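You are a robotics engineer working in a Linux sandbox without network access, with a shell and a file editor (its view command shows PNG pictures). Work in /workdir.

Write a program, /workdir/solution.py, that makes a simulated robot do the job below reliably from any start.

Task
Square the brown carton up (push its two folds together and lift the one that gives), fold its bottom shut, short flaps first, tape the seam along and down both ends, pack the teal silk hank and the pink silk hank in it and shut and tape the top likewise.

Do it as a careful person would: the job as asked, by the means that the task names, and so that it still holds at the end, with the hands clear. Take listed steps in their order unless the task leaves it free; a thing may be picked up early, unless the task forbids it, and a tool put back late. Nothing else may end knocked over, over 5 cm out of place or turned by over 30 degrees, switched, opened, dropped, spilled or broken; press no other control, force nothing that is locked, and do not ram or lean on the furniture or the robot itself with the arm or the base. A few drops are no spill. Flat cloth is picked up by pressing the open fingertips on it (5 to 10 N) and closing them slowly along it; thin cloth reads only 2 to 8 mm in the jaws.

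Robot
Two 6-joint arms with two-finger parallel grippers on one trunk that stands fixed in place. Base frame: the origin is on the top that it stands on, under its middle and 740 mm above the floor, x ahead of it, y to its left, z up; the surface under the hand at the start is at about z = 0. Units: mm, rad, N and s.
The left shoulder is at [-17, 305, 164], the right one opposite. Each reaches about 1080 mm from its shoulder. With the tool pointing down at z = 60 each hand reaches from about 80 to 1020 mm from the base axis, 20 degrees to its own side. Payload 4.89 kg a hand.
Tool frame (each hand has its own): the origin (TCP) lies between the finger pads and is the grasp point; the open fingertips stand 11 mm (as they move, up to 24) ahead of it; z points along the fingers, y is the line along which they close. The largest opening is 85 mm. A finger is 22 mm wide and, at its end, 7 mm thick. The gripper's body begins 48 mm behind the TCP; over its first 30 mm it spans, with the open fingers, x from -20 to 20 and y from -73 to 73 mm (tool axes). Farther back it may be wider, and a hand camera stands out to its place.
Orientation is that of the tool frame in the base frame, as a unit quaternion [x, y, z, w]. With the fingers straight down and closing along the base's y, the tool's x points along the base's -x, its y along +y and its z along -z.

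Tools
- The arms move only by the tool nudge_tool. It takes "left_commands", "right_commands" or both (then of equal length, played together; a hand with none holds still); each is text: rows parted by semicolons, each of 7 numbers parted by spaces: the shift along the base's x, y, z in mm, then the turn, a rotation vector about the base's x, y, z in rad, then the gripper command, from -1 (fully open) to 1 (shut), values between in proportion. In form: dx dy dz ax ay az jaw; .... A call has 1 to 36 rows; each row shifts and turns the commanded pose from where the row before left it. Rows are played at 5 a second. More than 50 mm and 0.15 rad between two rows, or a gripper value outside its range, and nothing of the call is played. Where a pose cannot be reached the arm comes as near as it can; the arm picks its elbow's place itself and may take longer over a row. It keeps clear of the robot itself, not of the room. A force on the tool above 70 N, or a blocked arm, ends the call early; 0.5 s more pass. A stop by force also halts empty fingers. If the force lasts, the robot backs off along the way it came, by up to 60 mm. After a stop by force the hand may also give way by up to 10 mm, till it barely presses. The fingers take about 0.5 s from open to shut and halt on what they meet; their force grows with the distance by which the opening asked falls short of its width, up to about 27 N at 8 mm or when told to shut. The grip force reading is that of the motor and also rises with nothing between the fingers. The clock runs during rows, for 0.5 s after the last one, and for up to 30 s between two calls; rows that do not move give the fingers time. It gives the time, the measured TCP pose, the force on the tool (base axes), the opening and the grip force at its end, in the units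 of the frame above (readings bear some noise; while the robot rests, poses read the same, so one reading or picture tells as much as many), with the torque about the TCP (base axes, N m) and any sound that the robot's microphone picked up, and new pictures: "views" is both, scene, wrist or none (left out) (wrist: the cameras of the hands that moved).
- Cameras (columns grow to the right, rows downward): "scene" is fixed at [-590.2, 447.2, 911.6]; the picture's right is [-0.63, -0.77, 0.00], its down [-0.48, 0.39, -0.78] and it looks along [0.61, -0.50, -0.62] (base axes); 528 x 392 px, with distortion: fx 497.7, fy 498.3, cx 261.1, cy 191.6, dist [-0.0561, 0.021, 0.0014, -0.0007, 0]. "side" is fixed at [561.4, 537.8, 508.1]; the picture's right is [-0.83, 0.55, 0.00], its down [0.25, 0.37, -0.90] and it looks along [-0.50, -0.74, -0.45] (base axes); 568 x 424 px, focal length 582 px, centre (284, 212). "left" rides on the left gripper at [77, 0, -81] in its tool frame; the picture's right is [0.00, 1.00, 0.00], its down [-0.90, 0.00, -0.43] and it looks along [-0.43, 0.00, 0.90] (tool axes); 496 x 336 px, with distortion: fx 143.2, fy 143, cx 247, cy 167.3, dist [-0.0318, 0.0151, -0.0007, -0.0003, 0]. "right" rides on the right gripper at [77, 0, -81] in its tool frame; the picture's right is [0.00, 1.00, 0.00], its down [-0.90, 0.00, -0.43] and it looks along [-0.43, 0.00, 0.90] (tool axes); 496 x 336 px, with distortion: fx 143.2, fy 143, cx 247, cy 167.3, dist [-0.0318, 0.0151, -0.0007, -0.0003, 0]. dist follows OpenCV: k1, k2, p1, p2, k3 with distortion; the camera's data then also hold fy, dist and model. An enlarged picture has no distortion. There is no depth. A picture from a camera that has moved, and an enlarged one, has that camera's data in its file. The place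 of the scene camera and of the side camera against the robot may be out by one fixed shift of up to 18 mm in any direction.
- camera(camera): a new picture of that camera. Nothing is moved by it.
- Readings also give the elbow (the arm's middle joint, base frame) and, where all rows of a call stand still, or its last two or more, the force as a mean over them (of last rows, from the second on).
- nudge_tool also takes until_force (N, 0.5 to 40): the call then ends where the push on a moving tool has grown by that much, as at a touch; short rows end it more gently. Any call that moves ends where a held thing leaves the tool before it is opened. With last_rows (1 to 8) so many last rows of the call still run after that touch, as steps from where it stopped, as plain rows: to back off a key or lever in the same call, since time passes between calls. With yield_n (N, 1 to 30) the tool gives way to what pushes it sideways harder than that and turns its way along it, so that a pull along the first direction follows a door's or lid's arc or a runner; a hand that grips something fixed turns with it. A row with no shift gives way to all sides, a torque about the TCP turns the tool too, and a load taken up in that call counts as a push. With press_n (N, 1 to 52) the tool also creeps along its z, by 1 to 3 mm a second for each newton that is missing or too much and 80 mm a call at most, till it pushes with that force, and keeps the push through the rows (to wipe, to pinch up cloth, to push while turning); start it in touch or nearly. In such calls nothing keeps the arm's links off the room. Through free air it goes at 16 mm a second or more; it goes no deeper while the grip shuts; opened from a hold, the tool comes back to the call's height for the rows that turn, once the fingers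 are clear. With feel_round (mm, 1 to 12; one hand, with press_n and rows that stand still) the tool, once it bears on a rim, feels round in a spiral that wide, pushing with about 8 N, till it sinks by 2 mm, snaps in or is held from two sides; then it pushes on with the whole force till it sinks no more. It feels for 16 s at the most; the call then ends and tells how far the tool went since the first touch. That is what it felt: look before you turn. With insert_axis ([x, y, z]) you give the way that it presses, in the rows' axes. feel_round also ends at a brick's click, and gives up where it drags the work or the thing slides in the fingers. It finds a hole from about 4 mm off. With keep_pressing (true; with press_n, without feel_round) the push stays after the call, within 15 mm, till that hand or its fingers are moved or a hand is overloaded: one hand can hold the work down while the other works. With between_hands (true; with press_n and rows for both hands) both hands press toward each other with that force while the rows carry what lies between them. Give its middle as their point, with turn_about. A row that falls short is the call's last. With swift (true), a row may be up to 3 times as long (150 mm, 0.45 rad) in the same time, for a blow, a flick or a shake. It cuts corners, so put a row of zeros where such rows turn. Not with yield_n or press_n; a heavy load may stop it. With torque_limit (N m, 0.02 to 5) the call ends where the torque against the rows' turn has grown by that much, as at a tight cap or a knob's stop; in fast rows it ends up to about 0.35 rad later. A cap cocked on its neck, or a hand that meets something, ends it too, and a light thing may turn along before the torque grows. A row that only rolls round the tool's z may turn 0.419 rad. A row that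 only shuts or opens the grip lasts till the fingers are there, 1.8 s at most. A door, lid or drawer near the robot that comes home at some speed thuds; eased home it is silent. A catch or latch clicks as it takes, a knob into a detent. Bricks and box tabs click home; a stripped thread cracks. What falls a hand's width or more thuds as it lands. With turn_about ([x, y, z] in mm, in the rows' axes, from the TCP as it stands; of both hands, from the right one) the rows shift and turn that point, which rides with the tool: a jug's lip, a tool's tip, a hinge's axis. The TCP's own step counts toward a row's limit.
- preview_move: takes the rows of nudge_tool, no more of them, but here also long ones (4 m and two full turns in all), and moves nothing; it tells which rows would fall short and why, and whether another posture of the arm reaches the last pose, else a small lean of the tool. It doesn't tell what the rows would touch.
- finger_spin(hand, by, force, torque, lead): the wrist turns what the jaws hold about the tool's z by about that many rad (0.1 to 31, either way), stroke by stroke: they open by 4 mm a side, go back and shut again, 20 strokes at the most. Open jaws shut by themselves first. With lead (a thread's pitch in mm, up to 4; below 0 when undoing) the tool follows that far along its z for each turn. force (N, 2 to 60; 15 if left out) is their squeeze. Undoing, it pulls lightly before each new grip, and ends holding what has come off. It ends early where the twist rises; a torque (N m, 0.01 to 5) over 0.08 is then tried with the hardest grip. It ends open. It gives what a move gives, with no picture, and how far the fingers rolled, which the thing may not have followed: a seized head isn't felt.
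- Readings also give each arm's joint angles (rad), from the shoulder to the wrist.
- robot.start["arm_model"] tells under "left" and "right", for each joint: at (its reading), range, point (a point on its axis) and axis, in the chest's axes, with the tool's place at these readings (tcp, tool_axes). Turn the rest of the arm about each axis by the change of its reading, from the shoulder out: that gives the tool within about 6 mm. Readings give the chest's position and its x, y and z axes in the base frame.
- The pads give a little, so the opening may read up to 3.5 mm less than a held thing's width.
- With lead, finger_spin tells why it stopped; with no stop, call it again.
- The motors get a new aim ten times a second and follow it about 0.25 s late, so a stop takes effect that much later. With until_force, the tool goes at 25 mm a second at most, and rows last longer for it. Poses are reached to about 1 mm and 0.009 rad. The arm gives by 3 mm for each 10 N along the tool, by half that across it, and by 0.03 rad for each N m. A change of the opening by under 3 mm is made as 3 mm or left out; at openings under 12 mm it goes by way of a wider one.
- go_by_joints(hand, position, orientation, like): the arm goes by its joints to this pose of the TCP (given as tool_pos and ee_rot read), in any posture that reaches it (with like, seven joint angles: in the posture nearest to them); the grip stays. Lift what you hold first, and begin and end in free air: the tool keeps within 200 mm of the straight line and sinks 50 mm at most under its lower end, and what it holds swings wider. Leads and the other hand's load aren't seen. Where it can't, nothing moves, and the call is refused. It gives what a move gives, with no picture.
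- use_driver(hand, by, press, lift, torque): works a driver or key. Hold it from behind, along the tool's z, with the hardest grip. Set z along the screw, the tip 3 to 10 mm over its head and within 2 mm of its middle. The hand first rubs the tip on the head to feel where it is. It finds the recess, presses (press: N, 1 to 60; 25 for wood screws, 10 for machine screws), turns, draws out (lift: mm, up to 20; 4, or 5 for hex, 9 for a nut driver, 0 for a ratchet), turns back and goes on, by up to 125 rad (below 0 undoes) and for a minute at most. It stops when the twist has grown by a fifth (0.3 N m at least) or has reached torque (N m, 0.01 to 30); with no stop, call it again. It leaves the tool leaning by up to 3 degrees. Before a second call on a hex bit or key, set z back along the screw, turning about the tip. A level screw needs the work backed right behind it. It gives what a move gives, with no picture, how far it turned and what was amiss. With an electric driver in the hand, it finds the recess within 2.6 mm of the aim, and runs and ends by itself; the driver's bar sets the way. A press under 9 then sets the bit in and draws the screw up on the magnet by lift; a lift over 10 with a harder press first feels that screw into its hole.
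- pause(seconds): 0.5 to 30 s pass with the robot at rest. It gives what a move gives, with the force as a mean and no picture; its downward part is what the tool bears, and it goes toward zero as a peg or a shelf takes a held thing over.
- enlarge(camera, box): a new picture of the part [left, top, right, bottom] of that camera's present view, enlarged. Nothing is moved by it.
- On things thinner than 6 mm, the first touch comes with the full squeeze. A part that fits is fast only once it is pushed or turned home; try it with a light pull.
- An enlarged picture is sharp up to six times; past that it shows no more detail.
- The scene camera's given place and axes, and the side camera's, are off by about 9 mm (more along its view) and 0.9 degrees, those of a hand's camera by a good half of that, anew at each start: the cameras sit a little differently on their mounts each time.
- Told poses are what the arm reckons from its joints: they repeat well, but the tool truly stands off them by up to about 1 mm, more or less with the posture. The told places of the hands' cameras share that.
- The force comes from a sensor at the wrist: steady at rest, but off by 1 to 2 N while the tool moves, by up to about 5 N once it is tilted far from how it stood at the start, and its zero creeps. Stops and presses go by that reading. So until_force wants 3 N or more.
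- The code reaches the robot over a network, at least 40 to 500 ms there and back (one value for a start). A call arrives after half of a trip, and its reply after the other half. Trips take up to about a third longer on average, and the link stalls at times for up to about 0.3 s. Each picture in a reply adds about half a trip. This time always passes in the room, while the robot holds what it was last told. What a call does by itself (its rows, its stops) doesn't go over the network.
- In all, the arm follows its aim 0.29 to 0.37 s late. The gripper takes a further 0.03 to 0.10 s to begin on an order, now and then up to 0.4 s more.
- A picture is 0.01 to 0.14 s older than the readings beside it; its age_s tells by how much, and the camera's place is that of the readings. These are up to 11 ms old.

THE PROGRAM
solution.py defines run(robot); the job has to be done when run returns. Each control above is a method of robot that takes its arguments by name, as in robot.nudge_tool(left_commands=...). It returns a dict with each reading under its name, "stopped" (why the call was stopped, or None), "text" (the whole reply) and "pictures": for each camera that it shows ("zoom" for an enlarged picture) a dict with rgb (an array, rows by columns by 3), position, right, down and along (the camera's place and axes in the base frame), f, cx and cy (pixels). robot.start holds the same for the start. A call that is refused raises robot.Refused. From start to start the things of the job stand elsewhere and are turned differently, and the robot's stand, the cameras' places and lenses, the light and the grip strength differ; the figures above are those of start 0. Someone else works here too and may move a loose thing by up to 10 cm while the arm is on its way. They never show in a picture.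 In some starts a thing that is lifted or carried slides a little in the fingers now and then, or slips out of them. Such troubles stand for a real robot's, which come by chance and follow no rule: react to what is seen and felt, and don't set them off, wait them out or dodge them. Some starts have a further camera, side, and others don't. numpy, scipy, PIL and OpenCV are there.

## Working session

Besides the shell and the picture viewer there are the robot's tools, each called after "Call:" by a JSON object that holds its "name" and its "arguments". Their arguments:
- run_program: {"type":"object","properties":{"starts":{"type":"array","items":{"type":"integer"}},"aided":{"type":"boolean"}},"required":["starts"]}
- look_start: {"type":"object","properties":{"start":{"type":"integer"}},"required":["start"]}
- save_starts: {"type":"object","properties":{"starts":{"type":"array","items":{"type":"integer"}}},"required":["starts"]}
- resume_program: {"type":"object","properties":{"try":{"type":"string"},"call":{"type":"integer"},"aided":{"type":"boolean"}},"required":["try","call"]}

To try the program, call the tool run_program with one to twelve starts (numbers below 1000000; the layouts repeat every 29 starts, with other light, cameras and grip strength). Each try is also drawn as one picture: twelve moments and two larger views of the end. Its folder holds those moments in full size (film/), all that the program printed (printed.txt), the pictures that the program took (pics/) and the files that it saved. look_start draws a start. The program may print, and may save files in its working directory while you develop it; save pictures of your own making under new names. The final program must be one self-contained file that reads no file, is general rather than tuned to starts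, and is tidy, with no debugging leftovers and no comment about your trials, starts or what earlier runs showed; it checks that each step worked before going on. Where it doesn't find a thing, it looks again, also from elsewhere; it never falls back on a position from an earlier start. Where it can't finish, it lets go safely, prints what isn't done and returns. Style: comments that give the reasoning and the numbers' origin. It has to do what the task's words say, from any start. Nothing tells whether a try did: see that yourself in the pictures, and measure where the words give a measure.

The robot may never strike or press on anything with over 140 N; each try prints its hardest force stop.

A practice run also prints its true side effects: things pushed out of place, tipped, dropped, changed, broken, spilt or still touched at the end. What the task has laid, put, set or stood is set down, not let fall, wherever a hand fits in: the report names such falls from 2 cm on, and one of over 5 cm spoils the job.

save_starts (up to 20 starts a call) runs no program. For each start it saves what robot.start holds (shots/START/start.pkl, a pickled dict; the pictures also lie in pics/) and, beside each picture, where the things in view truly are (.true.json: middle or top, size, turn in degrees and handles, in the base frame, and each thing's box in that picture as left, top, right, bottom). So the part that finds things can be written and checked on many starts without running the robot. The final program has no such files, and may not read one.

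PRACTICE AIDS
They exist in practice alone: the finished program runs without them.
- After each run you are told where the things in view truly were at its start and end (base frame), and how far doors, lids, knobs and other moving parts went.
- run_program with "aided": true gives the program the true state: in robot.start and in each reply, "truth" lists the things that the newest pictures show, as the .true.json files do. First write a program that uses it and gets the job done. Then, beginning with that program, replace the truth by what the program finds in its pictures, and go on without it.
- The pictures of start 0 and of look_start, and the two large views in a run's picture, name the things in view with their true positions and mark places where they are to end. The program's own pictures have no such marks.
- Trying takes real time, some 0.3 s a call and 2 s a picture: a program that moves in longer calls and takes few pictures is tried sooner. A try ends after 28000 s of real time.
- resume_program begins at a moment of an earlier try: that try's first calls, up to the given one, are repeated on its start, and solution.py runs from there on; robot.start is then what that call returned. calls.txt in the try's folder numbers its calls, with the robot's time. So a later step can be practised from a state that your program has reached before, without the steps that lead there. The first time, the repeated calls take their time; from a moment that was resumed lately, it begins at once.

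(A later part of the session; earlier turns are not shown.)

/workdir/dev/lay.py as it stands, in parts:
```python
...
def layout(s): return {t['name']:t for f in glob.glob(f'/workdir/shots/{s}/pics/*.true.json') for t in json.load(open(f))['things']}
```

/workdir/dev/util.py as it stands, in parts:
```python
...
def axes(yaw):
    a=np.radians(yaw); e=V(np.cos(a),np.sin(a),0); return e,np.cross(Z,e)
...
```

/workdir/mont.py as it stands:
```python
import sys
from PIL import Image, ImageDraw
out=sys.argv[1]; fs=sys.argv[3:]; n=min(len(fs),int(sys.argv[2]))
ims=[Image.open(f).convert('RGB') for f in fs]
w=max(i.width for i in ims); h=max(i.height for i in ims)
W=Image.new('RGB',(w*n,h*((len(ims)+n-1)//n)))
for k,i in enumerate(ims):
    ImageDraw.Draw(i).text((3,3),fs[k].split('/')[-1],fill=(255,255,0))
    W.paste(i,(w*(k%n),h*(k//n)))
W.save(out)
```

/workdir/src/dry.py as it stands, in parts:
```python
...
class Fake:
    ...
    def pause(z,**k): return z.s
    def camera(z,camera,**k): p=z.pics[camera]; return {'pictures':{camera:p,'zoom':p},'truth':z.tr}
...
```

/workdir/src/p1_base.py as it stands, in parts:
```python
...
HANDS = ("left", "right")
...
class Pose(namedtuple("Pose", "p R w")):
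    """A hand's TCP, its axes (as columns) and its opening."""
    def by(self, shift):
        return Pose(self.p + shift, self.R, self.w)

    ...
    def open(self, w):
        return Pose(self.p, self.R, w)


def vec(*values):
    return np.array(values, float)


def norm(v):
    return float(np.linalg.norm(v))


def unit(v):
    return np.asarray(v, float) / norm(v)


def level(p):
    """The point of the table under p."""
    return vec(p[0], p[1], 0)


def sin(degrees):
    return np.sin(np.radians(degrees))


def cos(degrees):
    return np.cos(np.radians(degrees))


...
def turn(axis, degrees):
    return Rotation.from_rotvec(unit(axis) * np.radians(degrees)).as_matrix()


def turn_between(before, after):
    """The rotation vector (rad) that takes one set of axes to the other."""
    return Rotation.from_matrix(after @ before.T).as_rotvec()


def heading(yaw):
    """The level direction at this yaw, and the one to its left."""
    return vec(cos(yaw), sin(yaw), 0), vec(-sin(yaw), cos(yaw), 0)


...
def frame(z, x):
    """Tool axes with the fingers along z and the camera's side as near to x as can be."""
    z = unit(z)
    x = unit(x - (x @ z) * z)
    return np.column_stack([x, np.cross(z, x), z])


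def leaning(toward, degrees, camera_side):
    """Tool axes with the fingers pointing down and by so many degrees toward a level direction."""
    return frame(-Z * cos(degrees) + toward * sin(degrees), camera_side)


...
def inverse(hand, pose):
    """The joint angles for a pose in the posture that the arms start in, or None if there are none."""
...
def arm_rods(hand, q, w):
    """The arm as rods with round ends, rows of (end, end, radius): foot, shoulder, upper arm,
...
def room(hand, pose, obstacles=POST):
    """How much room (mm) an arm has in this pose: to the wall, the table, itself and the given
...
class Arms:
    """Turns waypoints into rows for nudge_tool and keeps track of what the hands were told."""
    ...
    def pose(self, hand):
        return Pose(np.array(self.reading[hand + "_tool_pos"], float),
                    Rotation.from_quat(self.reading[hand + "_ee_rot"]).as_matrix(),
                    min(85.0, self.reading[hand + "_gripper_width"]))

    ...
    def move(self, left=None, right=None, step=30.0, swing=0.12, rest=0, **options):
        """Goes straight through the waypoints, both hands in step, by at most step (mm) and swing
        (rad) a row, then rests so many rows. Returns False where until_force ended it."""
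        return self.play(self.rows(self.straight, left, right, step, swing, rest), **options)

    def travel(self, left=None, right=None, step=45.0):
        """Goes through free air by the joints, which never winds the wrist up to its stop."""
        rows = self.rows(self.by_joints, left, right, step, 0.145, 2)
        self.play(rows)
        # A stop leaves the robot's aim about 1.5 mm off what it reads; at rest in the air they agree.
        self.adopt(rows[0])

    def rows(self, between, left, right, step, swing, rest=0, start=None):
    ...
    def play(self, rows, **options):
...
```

View /tmp/m.png

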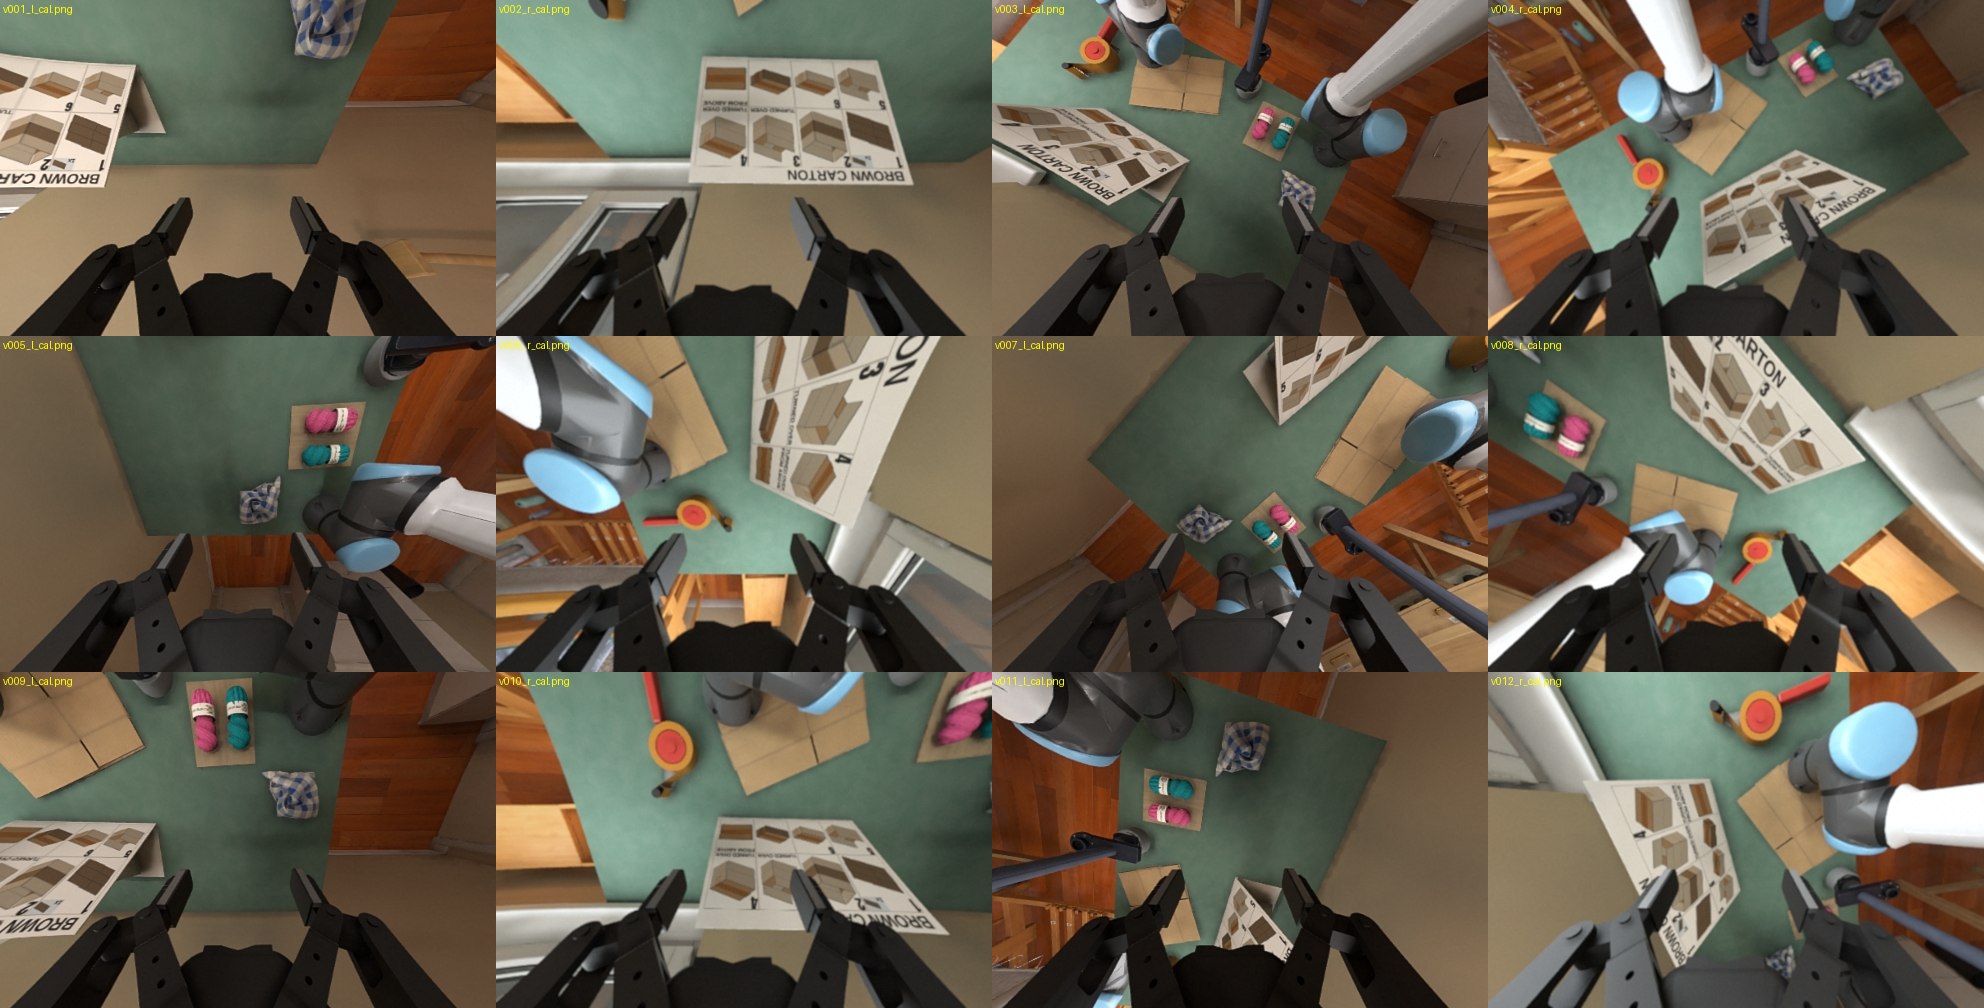

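```bash
cd /workdir/src; cat > p2_cam.py <<'EOF'


# ----------------------------------------------------------------------------------------------
# The hand cameras
# ----------------------------------------------------------------------------------------------

# Where a camera is meant to sit in its tool's frame, and its right, down and viewing axes.
CAMERA_AT = vec(77, 0, -81)
CAMERA_AXES = np.column_stack([Y, unit(vec(-0.9, 0, -0.43)), unit(vec(-0.43, 0, 0.9))])


class View:
    """A picture without lens distortion, and the place of the camera that took it."""

    def __init__(self, picture, hand, pose):
        self.hand, self.pose = hand, pose
        self.focal = vec(picture["f"], picture.get("fy", picture["f"]))
        self.centre = vec(picture["cx"], picture["cy"]) - 0.5  # OpenCV counts from a pixel's middle
        self.rgb = np.ascontiguousarray(picture["rgb"])
        self.size = self.rgb.shape[1::-1]
        if picture.get("dist") is not None:
            K = np.array([[self.focal[0], 0, self.centre[0]], [0, self.focal[1], self.centre[1]], [0, 0, 1]])
            maps = cv2.initUndistortRectifyMap(K, np.array(picture["dist"], float), None, K, self.size, cv2.CV_32F)
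            self.rgb = cv2.remap(self.rgb, *maps, cv2.INTER_CUBIC, borderMode=cv2.BORDER_REPLICATE)
        self.told_eye = np.array(picture["position"], float)
        self.told_axes = np.column_stack([picture[name] for name in ("right", "down", "along")])
        self.correct(np.zeros(6))

    def correct(self, mount):
        """Allows for a camera that is shifted (mm) and turned (degrees) on its mount."""
        self.eye = self.told_eye + self.told_axes @ mount[:3]
        self.axes = self.told_axes @ Rotation.from_rotvec(np.radians(mount[3:])).as_matrix()

    def project(self, points):
        local = (np.asarray(points) - self.eye) @ self.axes
        return self.centre + self.focal * local[..., :2] / np.maximum(local[..., 2:], 5.0)

    def rays(self, pixels):
        flat = (np.asarray(pixels, float) - self.centre) / self.focal
        rays = flat @ self.axes[:, :2].T + self.axes[:, 2]
        return rays / np.linalg.norm(rays, axis=-1, keepdims=True)

    def at_height(self, pixels, z):
        rays = self.rays(pixels)
        return self.eye + rays * (z - self.eye[2]) / np.minimum(rays[..., 2:], -1e-3)


def matched_corners(views):
    """Pairs of views, with the pixels at which both show the same details."""
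    sift = cv2.SIFT_create(contrastThreshold=0.015)
    found = []
    for view in views:
        grey = cv2.createCLAHE(2.0, (4, 4)).apply(cv2.cvtColor(view.rgb, cv2.COLOR_RGB2GRAY))
        keys, marks = sift.detectAndCompute(grey, None)
        found.append((view, np.array([key.pt for key in keys]) - 0.25, marks))
    pairs = []
    for i, (a, pixels_a, marks_a) in enumerate(found):
        for b, pixels_b, marks_b in found[:i]:
            good = [(best.queryIdx, best.trainIdx) for best, second in cv2.BFMatcher().knnMatch(marks_a, marks_b, k=2)
                    if best.distance < 0.8 * second.distance]
            if good:
                in_a, in_b = np.transpose(good)
                pairs.append((a, pixels_a[in_a], b, pixels_b[in_b]))
    return pairs


def ray_misses(a, pixels_a, b, pixels_b):
    """By how many pixels two views' rays to the same details miss each other, and how far off they meet."""
    rays_a, rays_b, base = a.rays(pixels_a), b.rays(pixels_b), b.eye - a.eye
    plane_a, plane_b, cross = np.cross(base, rays_a), np.cross(base, rays_b), np.cross(rays_a, rays_b)
    miss = cross @ base / np.sqrt((plane_a ** 2).sum(1) + (plane_b ** 2).sum(1))
    depth = np.minimum((plane_a * cross).sum(1), (plane_b * cross).sum(1)) / ((cross ** 2).sum(1) + 1e-12)
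    return miss * a.focal[0], depth
EOF
cat > off.py <<'EOF'
import glob,json,sys,time,os
from PIL import Image
for f in ('p1_base','p2_cam','p3_see'):
    if os.path.exists(f'/workdir/src/{f}.py'): exec(open(f'/workdir/src/{f}.py').read())
np.set_printoptions(suppress=True, precision=2, linewidth=200)
def load(f):
    f=f[:-4]; j=json.load(open(f+'.json')); j['rgb']=np.array(Image.open(f+'.png')); h=j['hand']; r=j['read']
    v=View(j,h,Pose(np.array(r[h+'_tool_pos']),Rotation.from_quat(r[h+'_ee_rot']).as_matrix(),r[h+'_gripper_width']))
    v.truth={t['name']:t for t in j['truth'] or []}; v.read=r; v.name=f; return v
EOF
cat > /tmp/t2.py <<'EOF'
exec(open('/workdir/src/off.py').read())
def cal(views,half=None):
    pairs=matched_corners(views)
    if half is not None: pairs=[(a,p[half::2],b,q[half::2]) for a,p,b,q in pairs]
    m=np.zeros(12); prior=np.tile([4,4,4,.5,.5,.5],2)
    def setm(m):
        for v in views: v.correct(m[:6] if v.hand=='left' else m[6:])
    for gate,soft in((6,1.),(1.5,.3),(1,.2)):
        setm(m); use=[]
        for a,p,b,q in pairs:
            e,d=ray_misses(a,p,b,q); k=(abs(e)<gate)&(d>170)
            if k.sum()>=4: use.append((a,p[k],b,q[k]))
        def res(m):
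            setm(m); return np.concatenate([ray_misses(*u)[0] for u in use]+[.1*m/prior])
        r=least_squares(res,m,loss='cauchy',f_scale=soft,x_scale=prior); m=r.x
    s=np.median(abs(r.fun))*1.48; cov=np.linalg.inv(r.jac.T@r.jac)*s*s
    return m,len(r.fun),s,np.sqrt(np.diag(cov))
for d in sorted(glob.glob('/workdir/runs/050_*')):
    views=[load(f) for f in sorted(glob.glob(d+'/v*cal.png'))]
    t=time.time(); m,n,s,sd=cal(views); print(d,n,round(s,2),round(time.time()-t,1)); print(m); print(cal(views,0)[0]-cal(views,1)[0]); print('sd',sd)
    v=views[0]; print([ (v.pose.R.T@(v.told_eye-v.pose.p)) for v in views[:4]])
EOF
python3 /tmp/t2.py
```

```text
/workdir/runs/050_start19 1631 0.26 2.7
[-2.51  4.66  3.26 -0.03  0.3  -0.49 -1.27 -1.62 -5.71  0.49 -0.03 -0.18]
[ 0.33  0.21 -0.15  0.   -0.03 -0.03  0.4   0.37 -0.96  0.03 -0.06 -0.05]
sd [0.3  0.36 0.28 0.05 0.03 0.03 0.21 0.35 0.24 0.05 0.03 0.04]
[array([ 75.97,  -0.41, -80.93]), array([ 77.56,  -0.41, -81.83]), array([ 76.2 ,  -1.13, -81.89]), array([ 77.21,  -0.79, -81.31])]
/workdir/runs/050_start27 1395 0.24 3.0
[  2.06   1.97  -5.44   0.44  -0.17  -0.29  -0.08  -2.4  -14.67  -0.51  -0.22   0.04]
[ 0.08  0.12  0.08  0.02 -0.    0.01 -0.01 -0.14 -0.04 -0.02 -0.   -0.03]
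sd [0.31 0.36 0.37 0.04 0.03 0.03 0.15 0.26 0.22 0.04 0.02 0.03]
[array([ 77.53,   0.08, -81.92]), array([ 75.28,   0.45, -79.61]), array([ 77.35,   0.33, -81.22]), array([ 75.87,   0.6 , -79.89])]
/workdir/runs/050_start3 1985 0.24 2.7
[ 3.44 -1.86 -5.79  0.57  0.66  0.38  4.08 -2.23  1.8  -0.24 -0.17  0.01]
[ 0.38 -0.43 -0.39 -0.08 -0.05 -0.07 -0.04 -0.43 -0.11 -0.04  0.02 -0.02]
sd [0.28 0.41 0.32 0.05 0.03 0.03 0.18 0.23 0.15 0.03 0.03 0.03]
[array([ 76.65,   1.08, -81.39]), array([ 76.31,  -0.98, -81.16]), array([ 76.06,   0.91, -81.64]), array([ 76.14,  -0.61, -81.72])]
/workdir/runs/050_start4 1570 0.25 3.7
[ 2.61 -3.59 -1.15 -0.69  0.61 -0.7   2.44  4.61  4.57  0.19  0.28 -0.44]
[ 0.24  0.12  0.38  0.03 -0.04  0.02 -0.38  0.09 -0.05 -0.    0.03  0.06]
sd [0.26 0.37 0.28 0.04 0.03 0.03 0.2  0.3  0.27 0.04 0.03 0.04]
[array([ 76.75,   0.87, -81.42]), array([ 76.51,  -0.51, -80.91]), array([ 76.35,   0.76, -81.74]), array([ 76.44,  -0.82, -81.87])]
```

```bash
cd /workdir/src; cat > e.py <<'EOF'
def main(robot):
    a=Arms(robot)
    a.move(*[a.told[h].at_height(380) for h in HANDS])
    for p,side,lean in [((380,-330,450),150,-30),((380,-200,330),180,10)]:
        e=heading(side)[0]; r=Pose(vec(*p),leaning(-e,lean,e),85)
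        a.play(a.rows(a.by_joints,Pose(vec(400,300,380),leaning(X,0,-X),85),r,45,.145,0))
        for k in range(5):
            print(a.pose('right').p-r.p,np.degrees(turn_between(r.R,a.pose('right').R)).round(2),end=' | '); a.reading=robot.pause(seconds=.5)
        print()
    robot.tag='leaf'; robot.camera(camera='right'); robot.enlarge(camera='right',box=[120,20,380,220]); robot.enlarge(camera='right',box=[140,40,260,130])
    # left hand seen by right camera
    a.travel(left=Pose(vec(420,100,340),leaning(X,0,-X),48))
    for eye in (vec(420,-140,450),vec(250,-80,470),vec(560,-100,400)):
        al=unit(vec(420,100,440)-eye); 
        rt=unit(np.cross(al,Z)); R=np.column_stack([rt,np.cross(al,rt),al])@CAMERA_AXES.T; R=turn(R[:,1],-15)@R
        try: a.travel(right=Pose(eye-R@CAMERA_AT,R,85))
        except Trouble as e: print(e); continue
        robot.tag='hand'; robot.enlarge(camera='right',box=[150,20,350,220])
EOF
./mk p1_base.py p2_cam.py dev.py e.py; ./dr 4
```

```text
[0. 0. 0.] [-0. -0. -0.] | [0. 0. 0.] [-0. -0. -0.] | [0. 0. 0.] [-0. -0. -0.] | [0. 0. 0.] [-0. -0. -0.] | [0. 0. 0.] [-0. -0. -0.] | 
[-0. -0.  0.] [ 0.  0. -0.] | [-0. -0.  0.] [ 0.  0. -0.] | [-0. -0.  0.] [ 0.  0. -0.] | [-0. -0.  0.] [ 0.  0. -0.] | [-0. -0.  0.] [ 0.  0. -0.] | 
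    !! ['<module>', 'run', 'main'] {'rightsing': (8, array([420., -49., 385.]))}
the right hand cannot reach [309. -18. 398.]
    !! ['<module>', 'run', 'main'] {'rightwall': (-19, array([501., -16., 355.]))}
dry done
```

```bash
cd /workdir/src; python3 - <<'EOF'
s=open('e.py').read()
s=s[:s.index("    for eye in")]+'''    eye=vec(400,-130,500); al=unit(vec(420,100,440)-eye); rt=unit(np.cross(al,Z)); R=np.column_stack([rt,np.cross(al,rt),al])@CAMERA_AXES.T; R=turn(R[:,1],-45)@R
    a.travel(right=Pose(eye-R@CAMERA_AT,R,85))
    for yaw in (180,135,-90):
        a.travel(left=Pose(vec(420,100,340),leaning(X,0,heading(yaw)[0]),48))
        robot.tag='hand'; robot.enlarge(camera='right',box=[130,0,370,180])
'''
open('e.py','w').write(s)
EOF
./mk p1_base.py p2_cam.py dev.py e.py; ./dr 4
```

```text
[0. 0. 0.] [-0. -0. -0.] | [0. 0. 0.] [-0. -0. -0.] | [0. 0. 0.] [-0. -0. -0.] | [0. 0. 0.] [-0. -0. -0.] | [0. 0. 0.] [-0. -0. -0.] | 
[-0. -0.  0.] [ 0.  0. -0.] | [-0. -0.  0.] [ 0.  0. -0.] | [-0. -0.  0.] [ 0.  0. -0.] | [-0. -0.  0.] [ 0.  0. -0.] | [-0. -0.  0.] [ 0.  0. -0.] | 
dry done
```

Call:
{"name": "run_program", "arguments": {"starts": [4], "aided": true}}

```text
start 4: the program ran to its end; ended at 33 s after 25 calls; force stops 0; side effects: none; picture: runs/051_start4/film.png
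truly, at the start (base frame, mm): brown carton middle [168.0, -131.0, 2.0], turned -111.0 degrees; teal silk hank middle [232.0, 165.0, 27.0], turned -63.0 degrees; brown carton inside top [131.0, -117.0, 79.0], turned -111.0 degrees; pink silk hank middle [156.0, 126.0, 27.0], turned -63.0 degrees; carton leaflet middle [503.0, -190.0, 133.0], turned -106.0 degrees; blue towel middle [290.0, 366.0, 26.0], its own corners [[234.0, 280.0, 9.0], [267.0, 335.0, 1.0], [325.0, 450.0, 1.0], [230.0, 330.0, 14.0]], 16% lying open; brown carton back top flap middle [192.0, -301.0, 11.0], turned to 0.0 degrees (shut 90.0, open 0.0); brown carton front top flap middle [246.0, -161.0, 2.0], turned to 0.0 degrees (shut 90.0, open 0.0); brown carton left top flap middle [255.0, -127.0, 8.0], turned to 0.0 degrees (shut 90.0, open 0.0)
truly, at the end (base frame, mm): teal silk hank middle [232.0, 165.0, 27.0], turned -63.0 degrees; brown carton inside top [131.0, -117.0, 79.0], turned -111.0 degrees; pink silk hank middle [156.0, 126.0, 27.0], turned -63.0 degrees; carton leaflet middle [503.0, -190.0, 133.0], turned -106.0 degrees; order board middle [194.0, 145.0, 3.0], turned -153.0 degrees; brown carton left top flap middle [255.0, -127.0, 8.0], turned to 0.0 degrees (shut 90.0, open 0.0); brown carton front top flap middle [246.0, -161.0, 2.0], turned to 0.0 degrees (shut 90.0, open 0.0); blue towel middle [290.0, 366.0, 26.0], its own corners [[234.0, 280.0, 9.0], [267.0, 335.0, 1.0], [325.0, 450.0, 1.0], [230.0, 330.0, 14.0]], 16% lying open; brown carton left wall middle [181.0, -98.0, 8.0], turned to 2.0 degrees (shut 90.0, open 0.0)
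truly, parts that move: brown carton back top flap turns from 90 (shut) to 0 (open) degrees: 0 at the start, 0 to 0 on the way, 0 at the end; brown carton front top flap turns from 90 (shut) to 0 (open) degrees: 0 at the start, 0 to 0 on the way, 0 at the end; brown carton left top flap turns from 90 (shut) to 0 (open) degrees: 0 at the start, 0 to 0 on the way, 0 at the end; brown carton left wall turns from 90 (shut) to 0 (open) degrees: 2 at the start, 2 to 2 on the way, 2 at the end; brown carton back wall turns from 90 (shut) to 0 (open) degrees: 178 at the start, 178 to 178 on the way, 178 at the end; brown carton left bottom flap turns from 90 (shut) to 0 (open) degrees: 0 at the start, 0 to 0 on the way, 0 at the end; brown carton front bottom flap turns from 90 (shut) to 0 (open) degrees: 0 at the start, 0 to 0 on the way, 0 at the end
```

```bash
cd /workdir; src/show; python3 mont.py /tmp/m.png 3 runs/051_start4/v*.png; python3 -c "
import json,glob
from PIL import Image
for f in sorted(glob.glob('runs/051_start4/v*.json'))[:3]:
    j=json.load(open(f)); print({k:v for k,v in j.items() if k not in('truth','read')},Image.open(f[:-4]+'png').size)"
```

```text
runs/051_start4
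[ 0.1 -0.3  0.8] [-0.1 -0.2 -0. ] | [ 0.2 -0.6  0.6] [-0.  -0.1 -0. ] | [ 0.2 -0.6  0.6] [-0.  -0.1 -0. ] | [ 0.2 -0.6  0.6] [-0.  -0.1 -0. ] | [ 0.2 -0.6  0.6] [-0.  -0.1 -0. ] | 
[ 0.2 -0.4  0.3] [-0.1  0.1 -0. ] | [ 0.3 -0.1  0.2] [0.1 0.2 0. ] | [ 0.3 -0.1  0.2] [0.1 0.2 0. ] | [ 0.3 -0.1  0.2] [0.1 0.2 0. ] | [ 0.3 -0.1  0.2] [0.1 0.2 0. ] | 
25 32.6 s enlarge
05:45:17
{'position': [291.1, -200.7, 397.4], 'right': [0.0011, 1.0, 0.0001], 'down': [0.8167, -0.0009, 0.5772], 'along': [0.5772, -0.0005, -0.8167], 'f': 143.2, 'cx': 247.0, 'cy': 167.3, 'fy': 143.0, 'dist': [-0.0318, 0.0151, -0.0007, -0.0003, 0.0], 'model': 'radial', 'age_s': 0.051, 'hand': 'right', 'call': 15} (496, 336)
{'position': [291.1, -200.7, 397.4], 'right': [0.0011, 1.0, 0.0001], 'down': [0.8167, -0.0009, 0.5772], 'along': [0.5772, -0.0005, -0.8167], 'f': 232.7, 'cx': 242.7, 'cy': 243.0, 'age_s': 0.024, 'hand': 'right', 'call': 16} (496, 331)
{'position': [291.1, -200.7, 397.4], 'right': [0.0011, 1.0, 0.0001], 'down': [0.8167, -0.0009, 0.5772], 'along': [0.5772, -0.0005, -0.8167], 'f': 515.2, 'cx': 419.5, 'cy': 465.4, 'age_s': 0.03, 'hand': 'right', 'call': 17} (496, 331)
```

View /tmp/m.png

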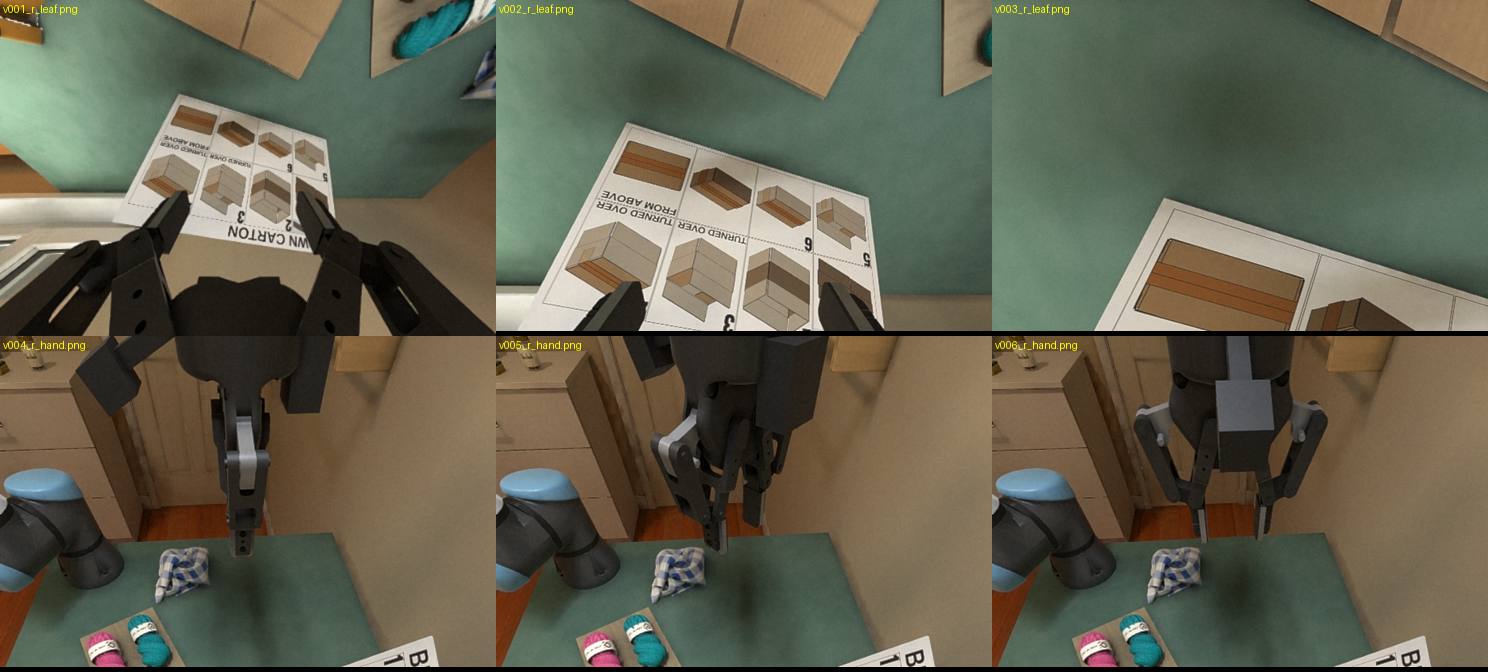

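```bash
cd /workdir/src; cat >> off.py <<'EOF'
def ortho(v,o,a,b,ra,rb,s=3,grid=20):
    u=np.arange(ra[0],ra[1],1/s); w=np.arange(rb[1],rb[0],-1/s)
    m=v.project(np.array(o)+u[None,:,None]*np.array(a)+w[:,None,None]*np.array(b)).astype(np.float32)
    im=cv2.remap(v.rgb,m[...,0],m[...,1],cv2.INTER_LINEAR); ov=im.copy()
    if grid:
        for t in range(int(np.ceil(ra[0]/grid))*grid,ra[1],grid):
            x=int((t-ra[0])*s); cv2.line(ov,(x,0),(x,im.shape[0]),(255,255,255),1); [cv2.putText(i,str(t),(x+2,12),0,0.4,(255,255,0)) for i in(im,ov)]
        for t in range(int(np.ceil(rb[0]/grid))*grid,rb[1],grid):
            y=int((rb[1]-t)*s); cv2.line(ov,(0,y),(im.shape[1],y),(255,255,255),1); [cv2.putText(i,str(t),(2,y-2),0,0.4,(255,255,0)) for i in(im,ov)]
    return cv2.addWeighted(im,0.7,ov,0.3,0)
def save(ims,n=3,f='/tmp/m.png'):
    w=max(i.shape[1] for i in ims);h=max(i.shape[0] for i in ims); n=min(n,len(ims)); W=np.zeros((h*((len(ims)+n-1)//n),w*n,3),np.uint8)
    for k,i in enumerate(ims): W[h*(k//n):h*(k//n)+i.shape[0],w*(k%n):w*(k%n)+i.shape[1]]=i
    Image.fromarray(W).save(f)
EOF
cat > /tmp/t3.py <<'EOF'
exec(open('/workdir/src/off.py').read())
V=[load(f) for f in sorted(glob.glob('/workdir/runs/051_start4/v*.png'))]
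for a,p,b,q in matched_corners(V[:3]):
    d=b.project(a.eye+a.rays(p)*300)-q; k=np.linalg.norm(d,axis=1)<2; print(a.focal[0],b.focal[0],k.sum(),np.median(d[k],0))
V[3].rgb=np.clip(V[3].rgb*2.,0,255).astype(np.uint8);V[5].rgb=np.clip(V[5].rgb*2.,0,255).astype(np.uint8)
e,t=heading(-106); up=sin(31.5)*t+cos(31.5)*Z
save([ortho(V[3],(420,100,340),-X,Z,(-80,120),(-30,170),2),ortho(V[5],(420,100,340),X,Z,(-100,100),(-30,170),2),ortho(V[1],vec(503,-190,3)-94*t,e,up,(-10,215),(0,260),2,0)])
EOF
python3 /tmp/t3.py
```

```text
232.7 143.2 75 [0.02 0.2 ]
515.2 143.2 4 [0.18 0.19]
515.2 232.7 6 [ 0.11 -0.61]
```

View /tmp/m.png

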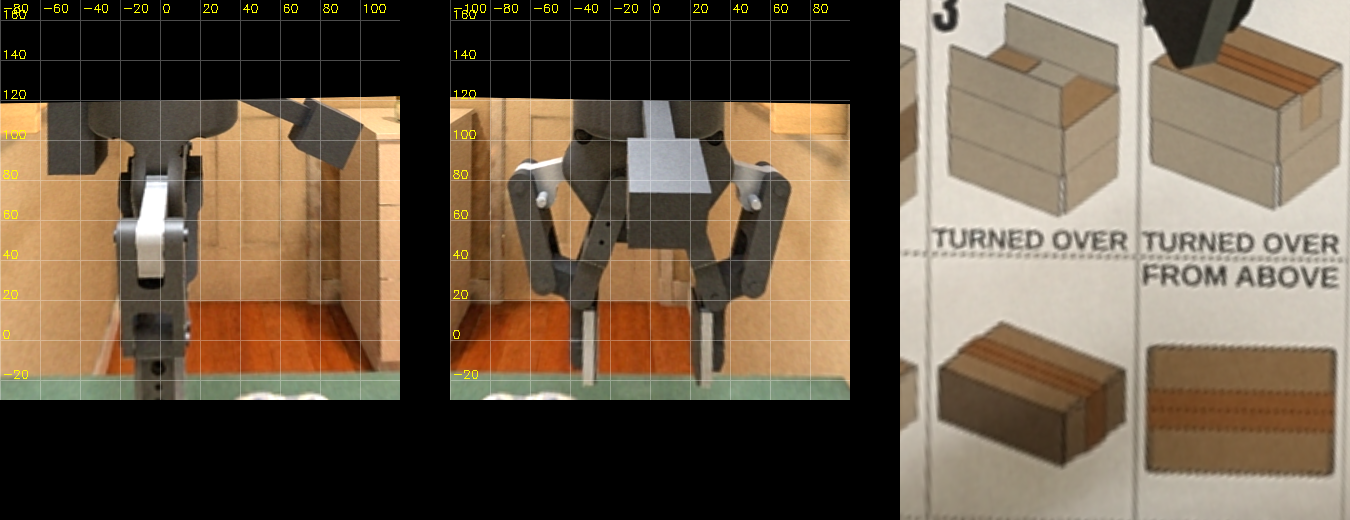

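```bash
cd /workdir/src; cat > /tmp/t4.py <<'EOF'
exec(open('/workdir/src/off.py').read())
sys.path.insert(0,'/workdir/dev'); from lay import layout
def rect(c,yaw,a0,a1,b0,b1,n=30):
    e,t=heading(yaw); C=[c+e*a+t*b for a,b in((a0,b0),(a1,b0),(a1,b1),(a0,b1))]
    return np.concatenate([np.linspace(C[i],C[(i+1)%4],n) for i in range(4)])
def sd(P,c,yaw,h):
    q=abs((P-c)@np.array(heading(yaw)).T)-h; return (np.linalg.norm(np.maximum(q,0),axis=1)+np.minimum(q.max(1),0)).min()
WC=vec(440,-135,0)
for s in range(29):
    L=layout(s); C=L['brown carton inside']; yaw=C['yaw']; c=level(C['top'])+39.5*heading(yaw)[1]
    b=(level(L['teal silk hank']['centre'])+level(L['pink silk hank']['centre']))/2; by=L['teal silk hank']['yaw']-90
    way=[(c,yaw),(vec(400,min(c[1]-10,-160),0),yaw),(WC,-72)]; o=[]
    for (c0,y0),(c1,y1) in zip(way,way[1:]):
        for k in np.linspace(0,1,20):
            cc=c0+k*(c1-c0); yy=y0+k*(y1-y0); P=rect(cc,yy,-112,262,-122,122)
            g=L.get('red tape gun')
            o.append((min(sd(P,b,by,vec(85,100)),sd(rect(b,by,-85,85,-100,100),cc+75*heading(yy)[0],yy,vec(187,122))),np.linalg.norm(P-vec(60,-420,0),axis=1).min(),sd(P,level(g['centre']),g['yaw'],vec(153,62)) if g else 99))
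    o=np.array(o); print(s,o[0].round(),o.min(0).round(),end=' ; ')
print()
# gun staging search
GR=frame(-Z*cos(43.5)+X*sin(43.5),X); GP=vec(-202.2,33.2,.6)
def gp(roller,d,th):
    u=-Z*cos(th)+d*sin(th); v=-Z*sin(th)-d*cos(th); G=np.column_stack([u,v,np.cross(u,v)]); return Pose(roller+G@GP,G@GR,22)
class A(Arms):
    def __init__(s): pass
a=A(); c=vec(460,5,0)
for top in (169,95):
  P0=gp(c+X*140+Z*(top-57),-X,-5); P1=gp(c-X*136+Z*(top-57),-X,-36); print(top,room('right',P0),room('right',P1),np.degrees(inverse('right',P0)).round(),np.degrees(inverse('right',P1)).round())
  print([round(room('right',gp(c-X*s+Z*(top+z),-X,th))) for s,z,th in((-117,-4,-5),(-30,11,-5),(50,8,-40),(112,5,-54),(134,5,-54),(122,-57,-54))])
out=[]
for x in (440,480,520,560):
  for y in (-300,-350,-400,-450,-500,-600):
    for yaw in (-120,-90,-60,-30,0):
        G=turn(Z,yaw); P=Pose(vec(x,y,29)+G@(GP-vec(-110,62,0)),G@GR,50)
        if room('right',P)<25: continue
        try: n=[len(a.rows(a.by_joints,None,Q,48,.145,start={'right':P.by(40*Z)})) for Q in(P0,P1)]
        except Trouble: continue
        out.append((sum(n),n,x,y,yaw,round(room('right',P)),arm_rods('right',inverse('right',P),50)[:,[1,4]].max().round()))
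for o in sorted(out)[:8]+[o for o in out if o[2:4] in((520,-600),(520,-450))]: print(o)
EOF
python3 /tmp/t4.py
```

```text
0 [89. 20. 80.] [63.  6. 65.] ; 1 [61. 54. 99.] [61. 54. 99.] ; 2 [50.  7. 33.] [50.  7. 31.] ; 3 [135.   7.  41.] [135.   7.  22.] ; 4 [26. 46. 99.] [10. 46. 99.] ; 5 [110.  12.  76.] [94.  7. 66.] ; 6 [ 61. 103.  37.] [ 61. 103.  33.] ; 7 [134.  23.  99.] [109.   3.  99.] ; 8 [26. 94. 99.] [26. 87. 99.] ; 9 [33. 45. 55.] [ 24.   3. -16.] ; 10 [89.  5. 63.] [74.  4. 37.] ; 11 [14. 61. 99.] [14. 61. 99.] ; 12 [114.  38.  55.] [89.  3. -5.] ; 13 [48. 63. -4.] [48. 63. -8.] ; 14 [32. 12. 76.] [32.  7. 66.] ; 15 [61.  7. 99.] [61.  5. 99.] ; 16 [65. 16. 82.] [63.  6. 57.] ; 17 [78.  9. 89.] [46.  4. 72.] ; 18 [-5. 43. 30.] [-5. 43. -0.] ; 19 [54. 28. 99.] [27.  3. 99.] ; 20 [49. 17. 70.] [49.  3. 69.] ; 21 [25. 39. 99.] [25. 39. 99.] ; 22 [30. 18. 99.] [30. 18. 99.] ; 23 [95. 50. 51.] [95.  3. 50.] ; 24 [ 38.  43. 104.] [38. 43. 75.] ; 25 [35.  6. 65.] [35.  6. 37.] ; 26 [14. 46. 99.] [11. 46. 99.] ; 27 [18.  4. 67.] [17.  4. 67.] ; 28 [135.  28.  63.] [135.  28.  33.] ; 
169 66.92004959508563 75.8375405534468 [ 12.  15.  93. 125.  46. -74.] [ 42. -23. 145. 176.  75. -56.]
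[70, 70, 75, 68, 67, 46]
95 66.92004959508563 46.87317351432937 [ 12.  19.  99. 135.  46. -74.] [ 42. -11. 152. 196.  75. -56.]
[70, 70, 73, 43, 43, 31]
(24, [11, 13], 480, -450, -90, 32, np.float64(-177.0))
(24, [11, 13], 520, -450, -90, 33, np.float64(-177.0))
(24, [11, 13], 560, -450, -90, 34, np.float64(-177.0))
(24, [12, 12], 440, -400, -60, 45, np.float64(-178.0))
(24, [12, 12], 440, -350, -60, 53, np.float64(-128.0))
(24, [12, 12], 440, -300, -60, 42, np.float64(-78.0))
(24, [12, 12], 480, -350, -60, 54, np.float64(-128.0))
(24, [12, 12], 480, -300, -60, 47, np.float64(-78.0))
(28, [13, 15], 520, -450, -120, 33, np.float64(-200.0))
(24, [11, 13], 520, -450, -90, 33, np.float64(-177.0))
(25, [12, 13], 520, -450, -60, 58, np.float64(-228.0))
(31, [14, 17], 520, -600, -120, 26, np.float64(-263.0))
(30, [14, 16], 520, -600, -90, 54, np.float64(-263.0))
(31, [16, 15], 520, -600, -60, 46, np.float64(-272.0))
(65, [31, 34], 520, -600, 0, 25, np.float64(-375.0))
```

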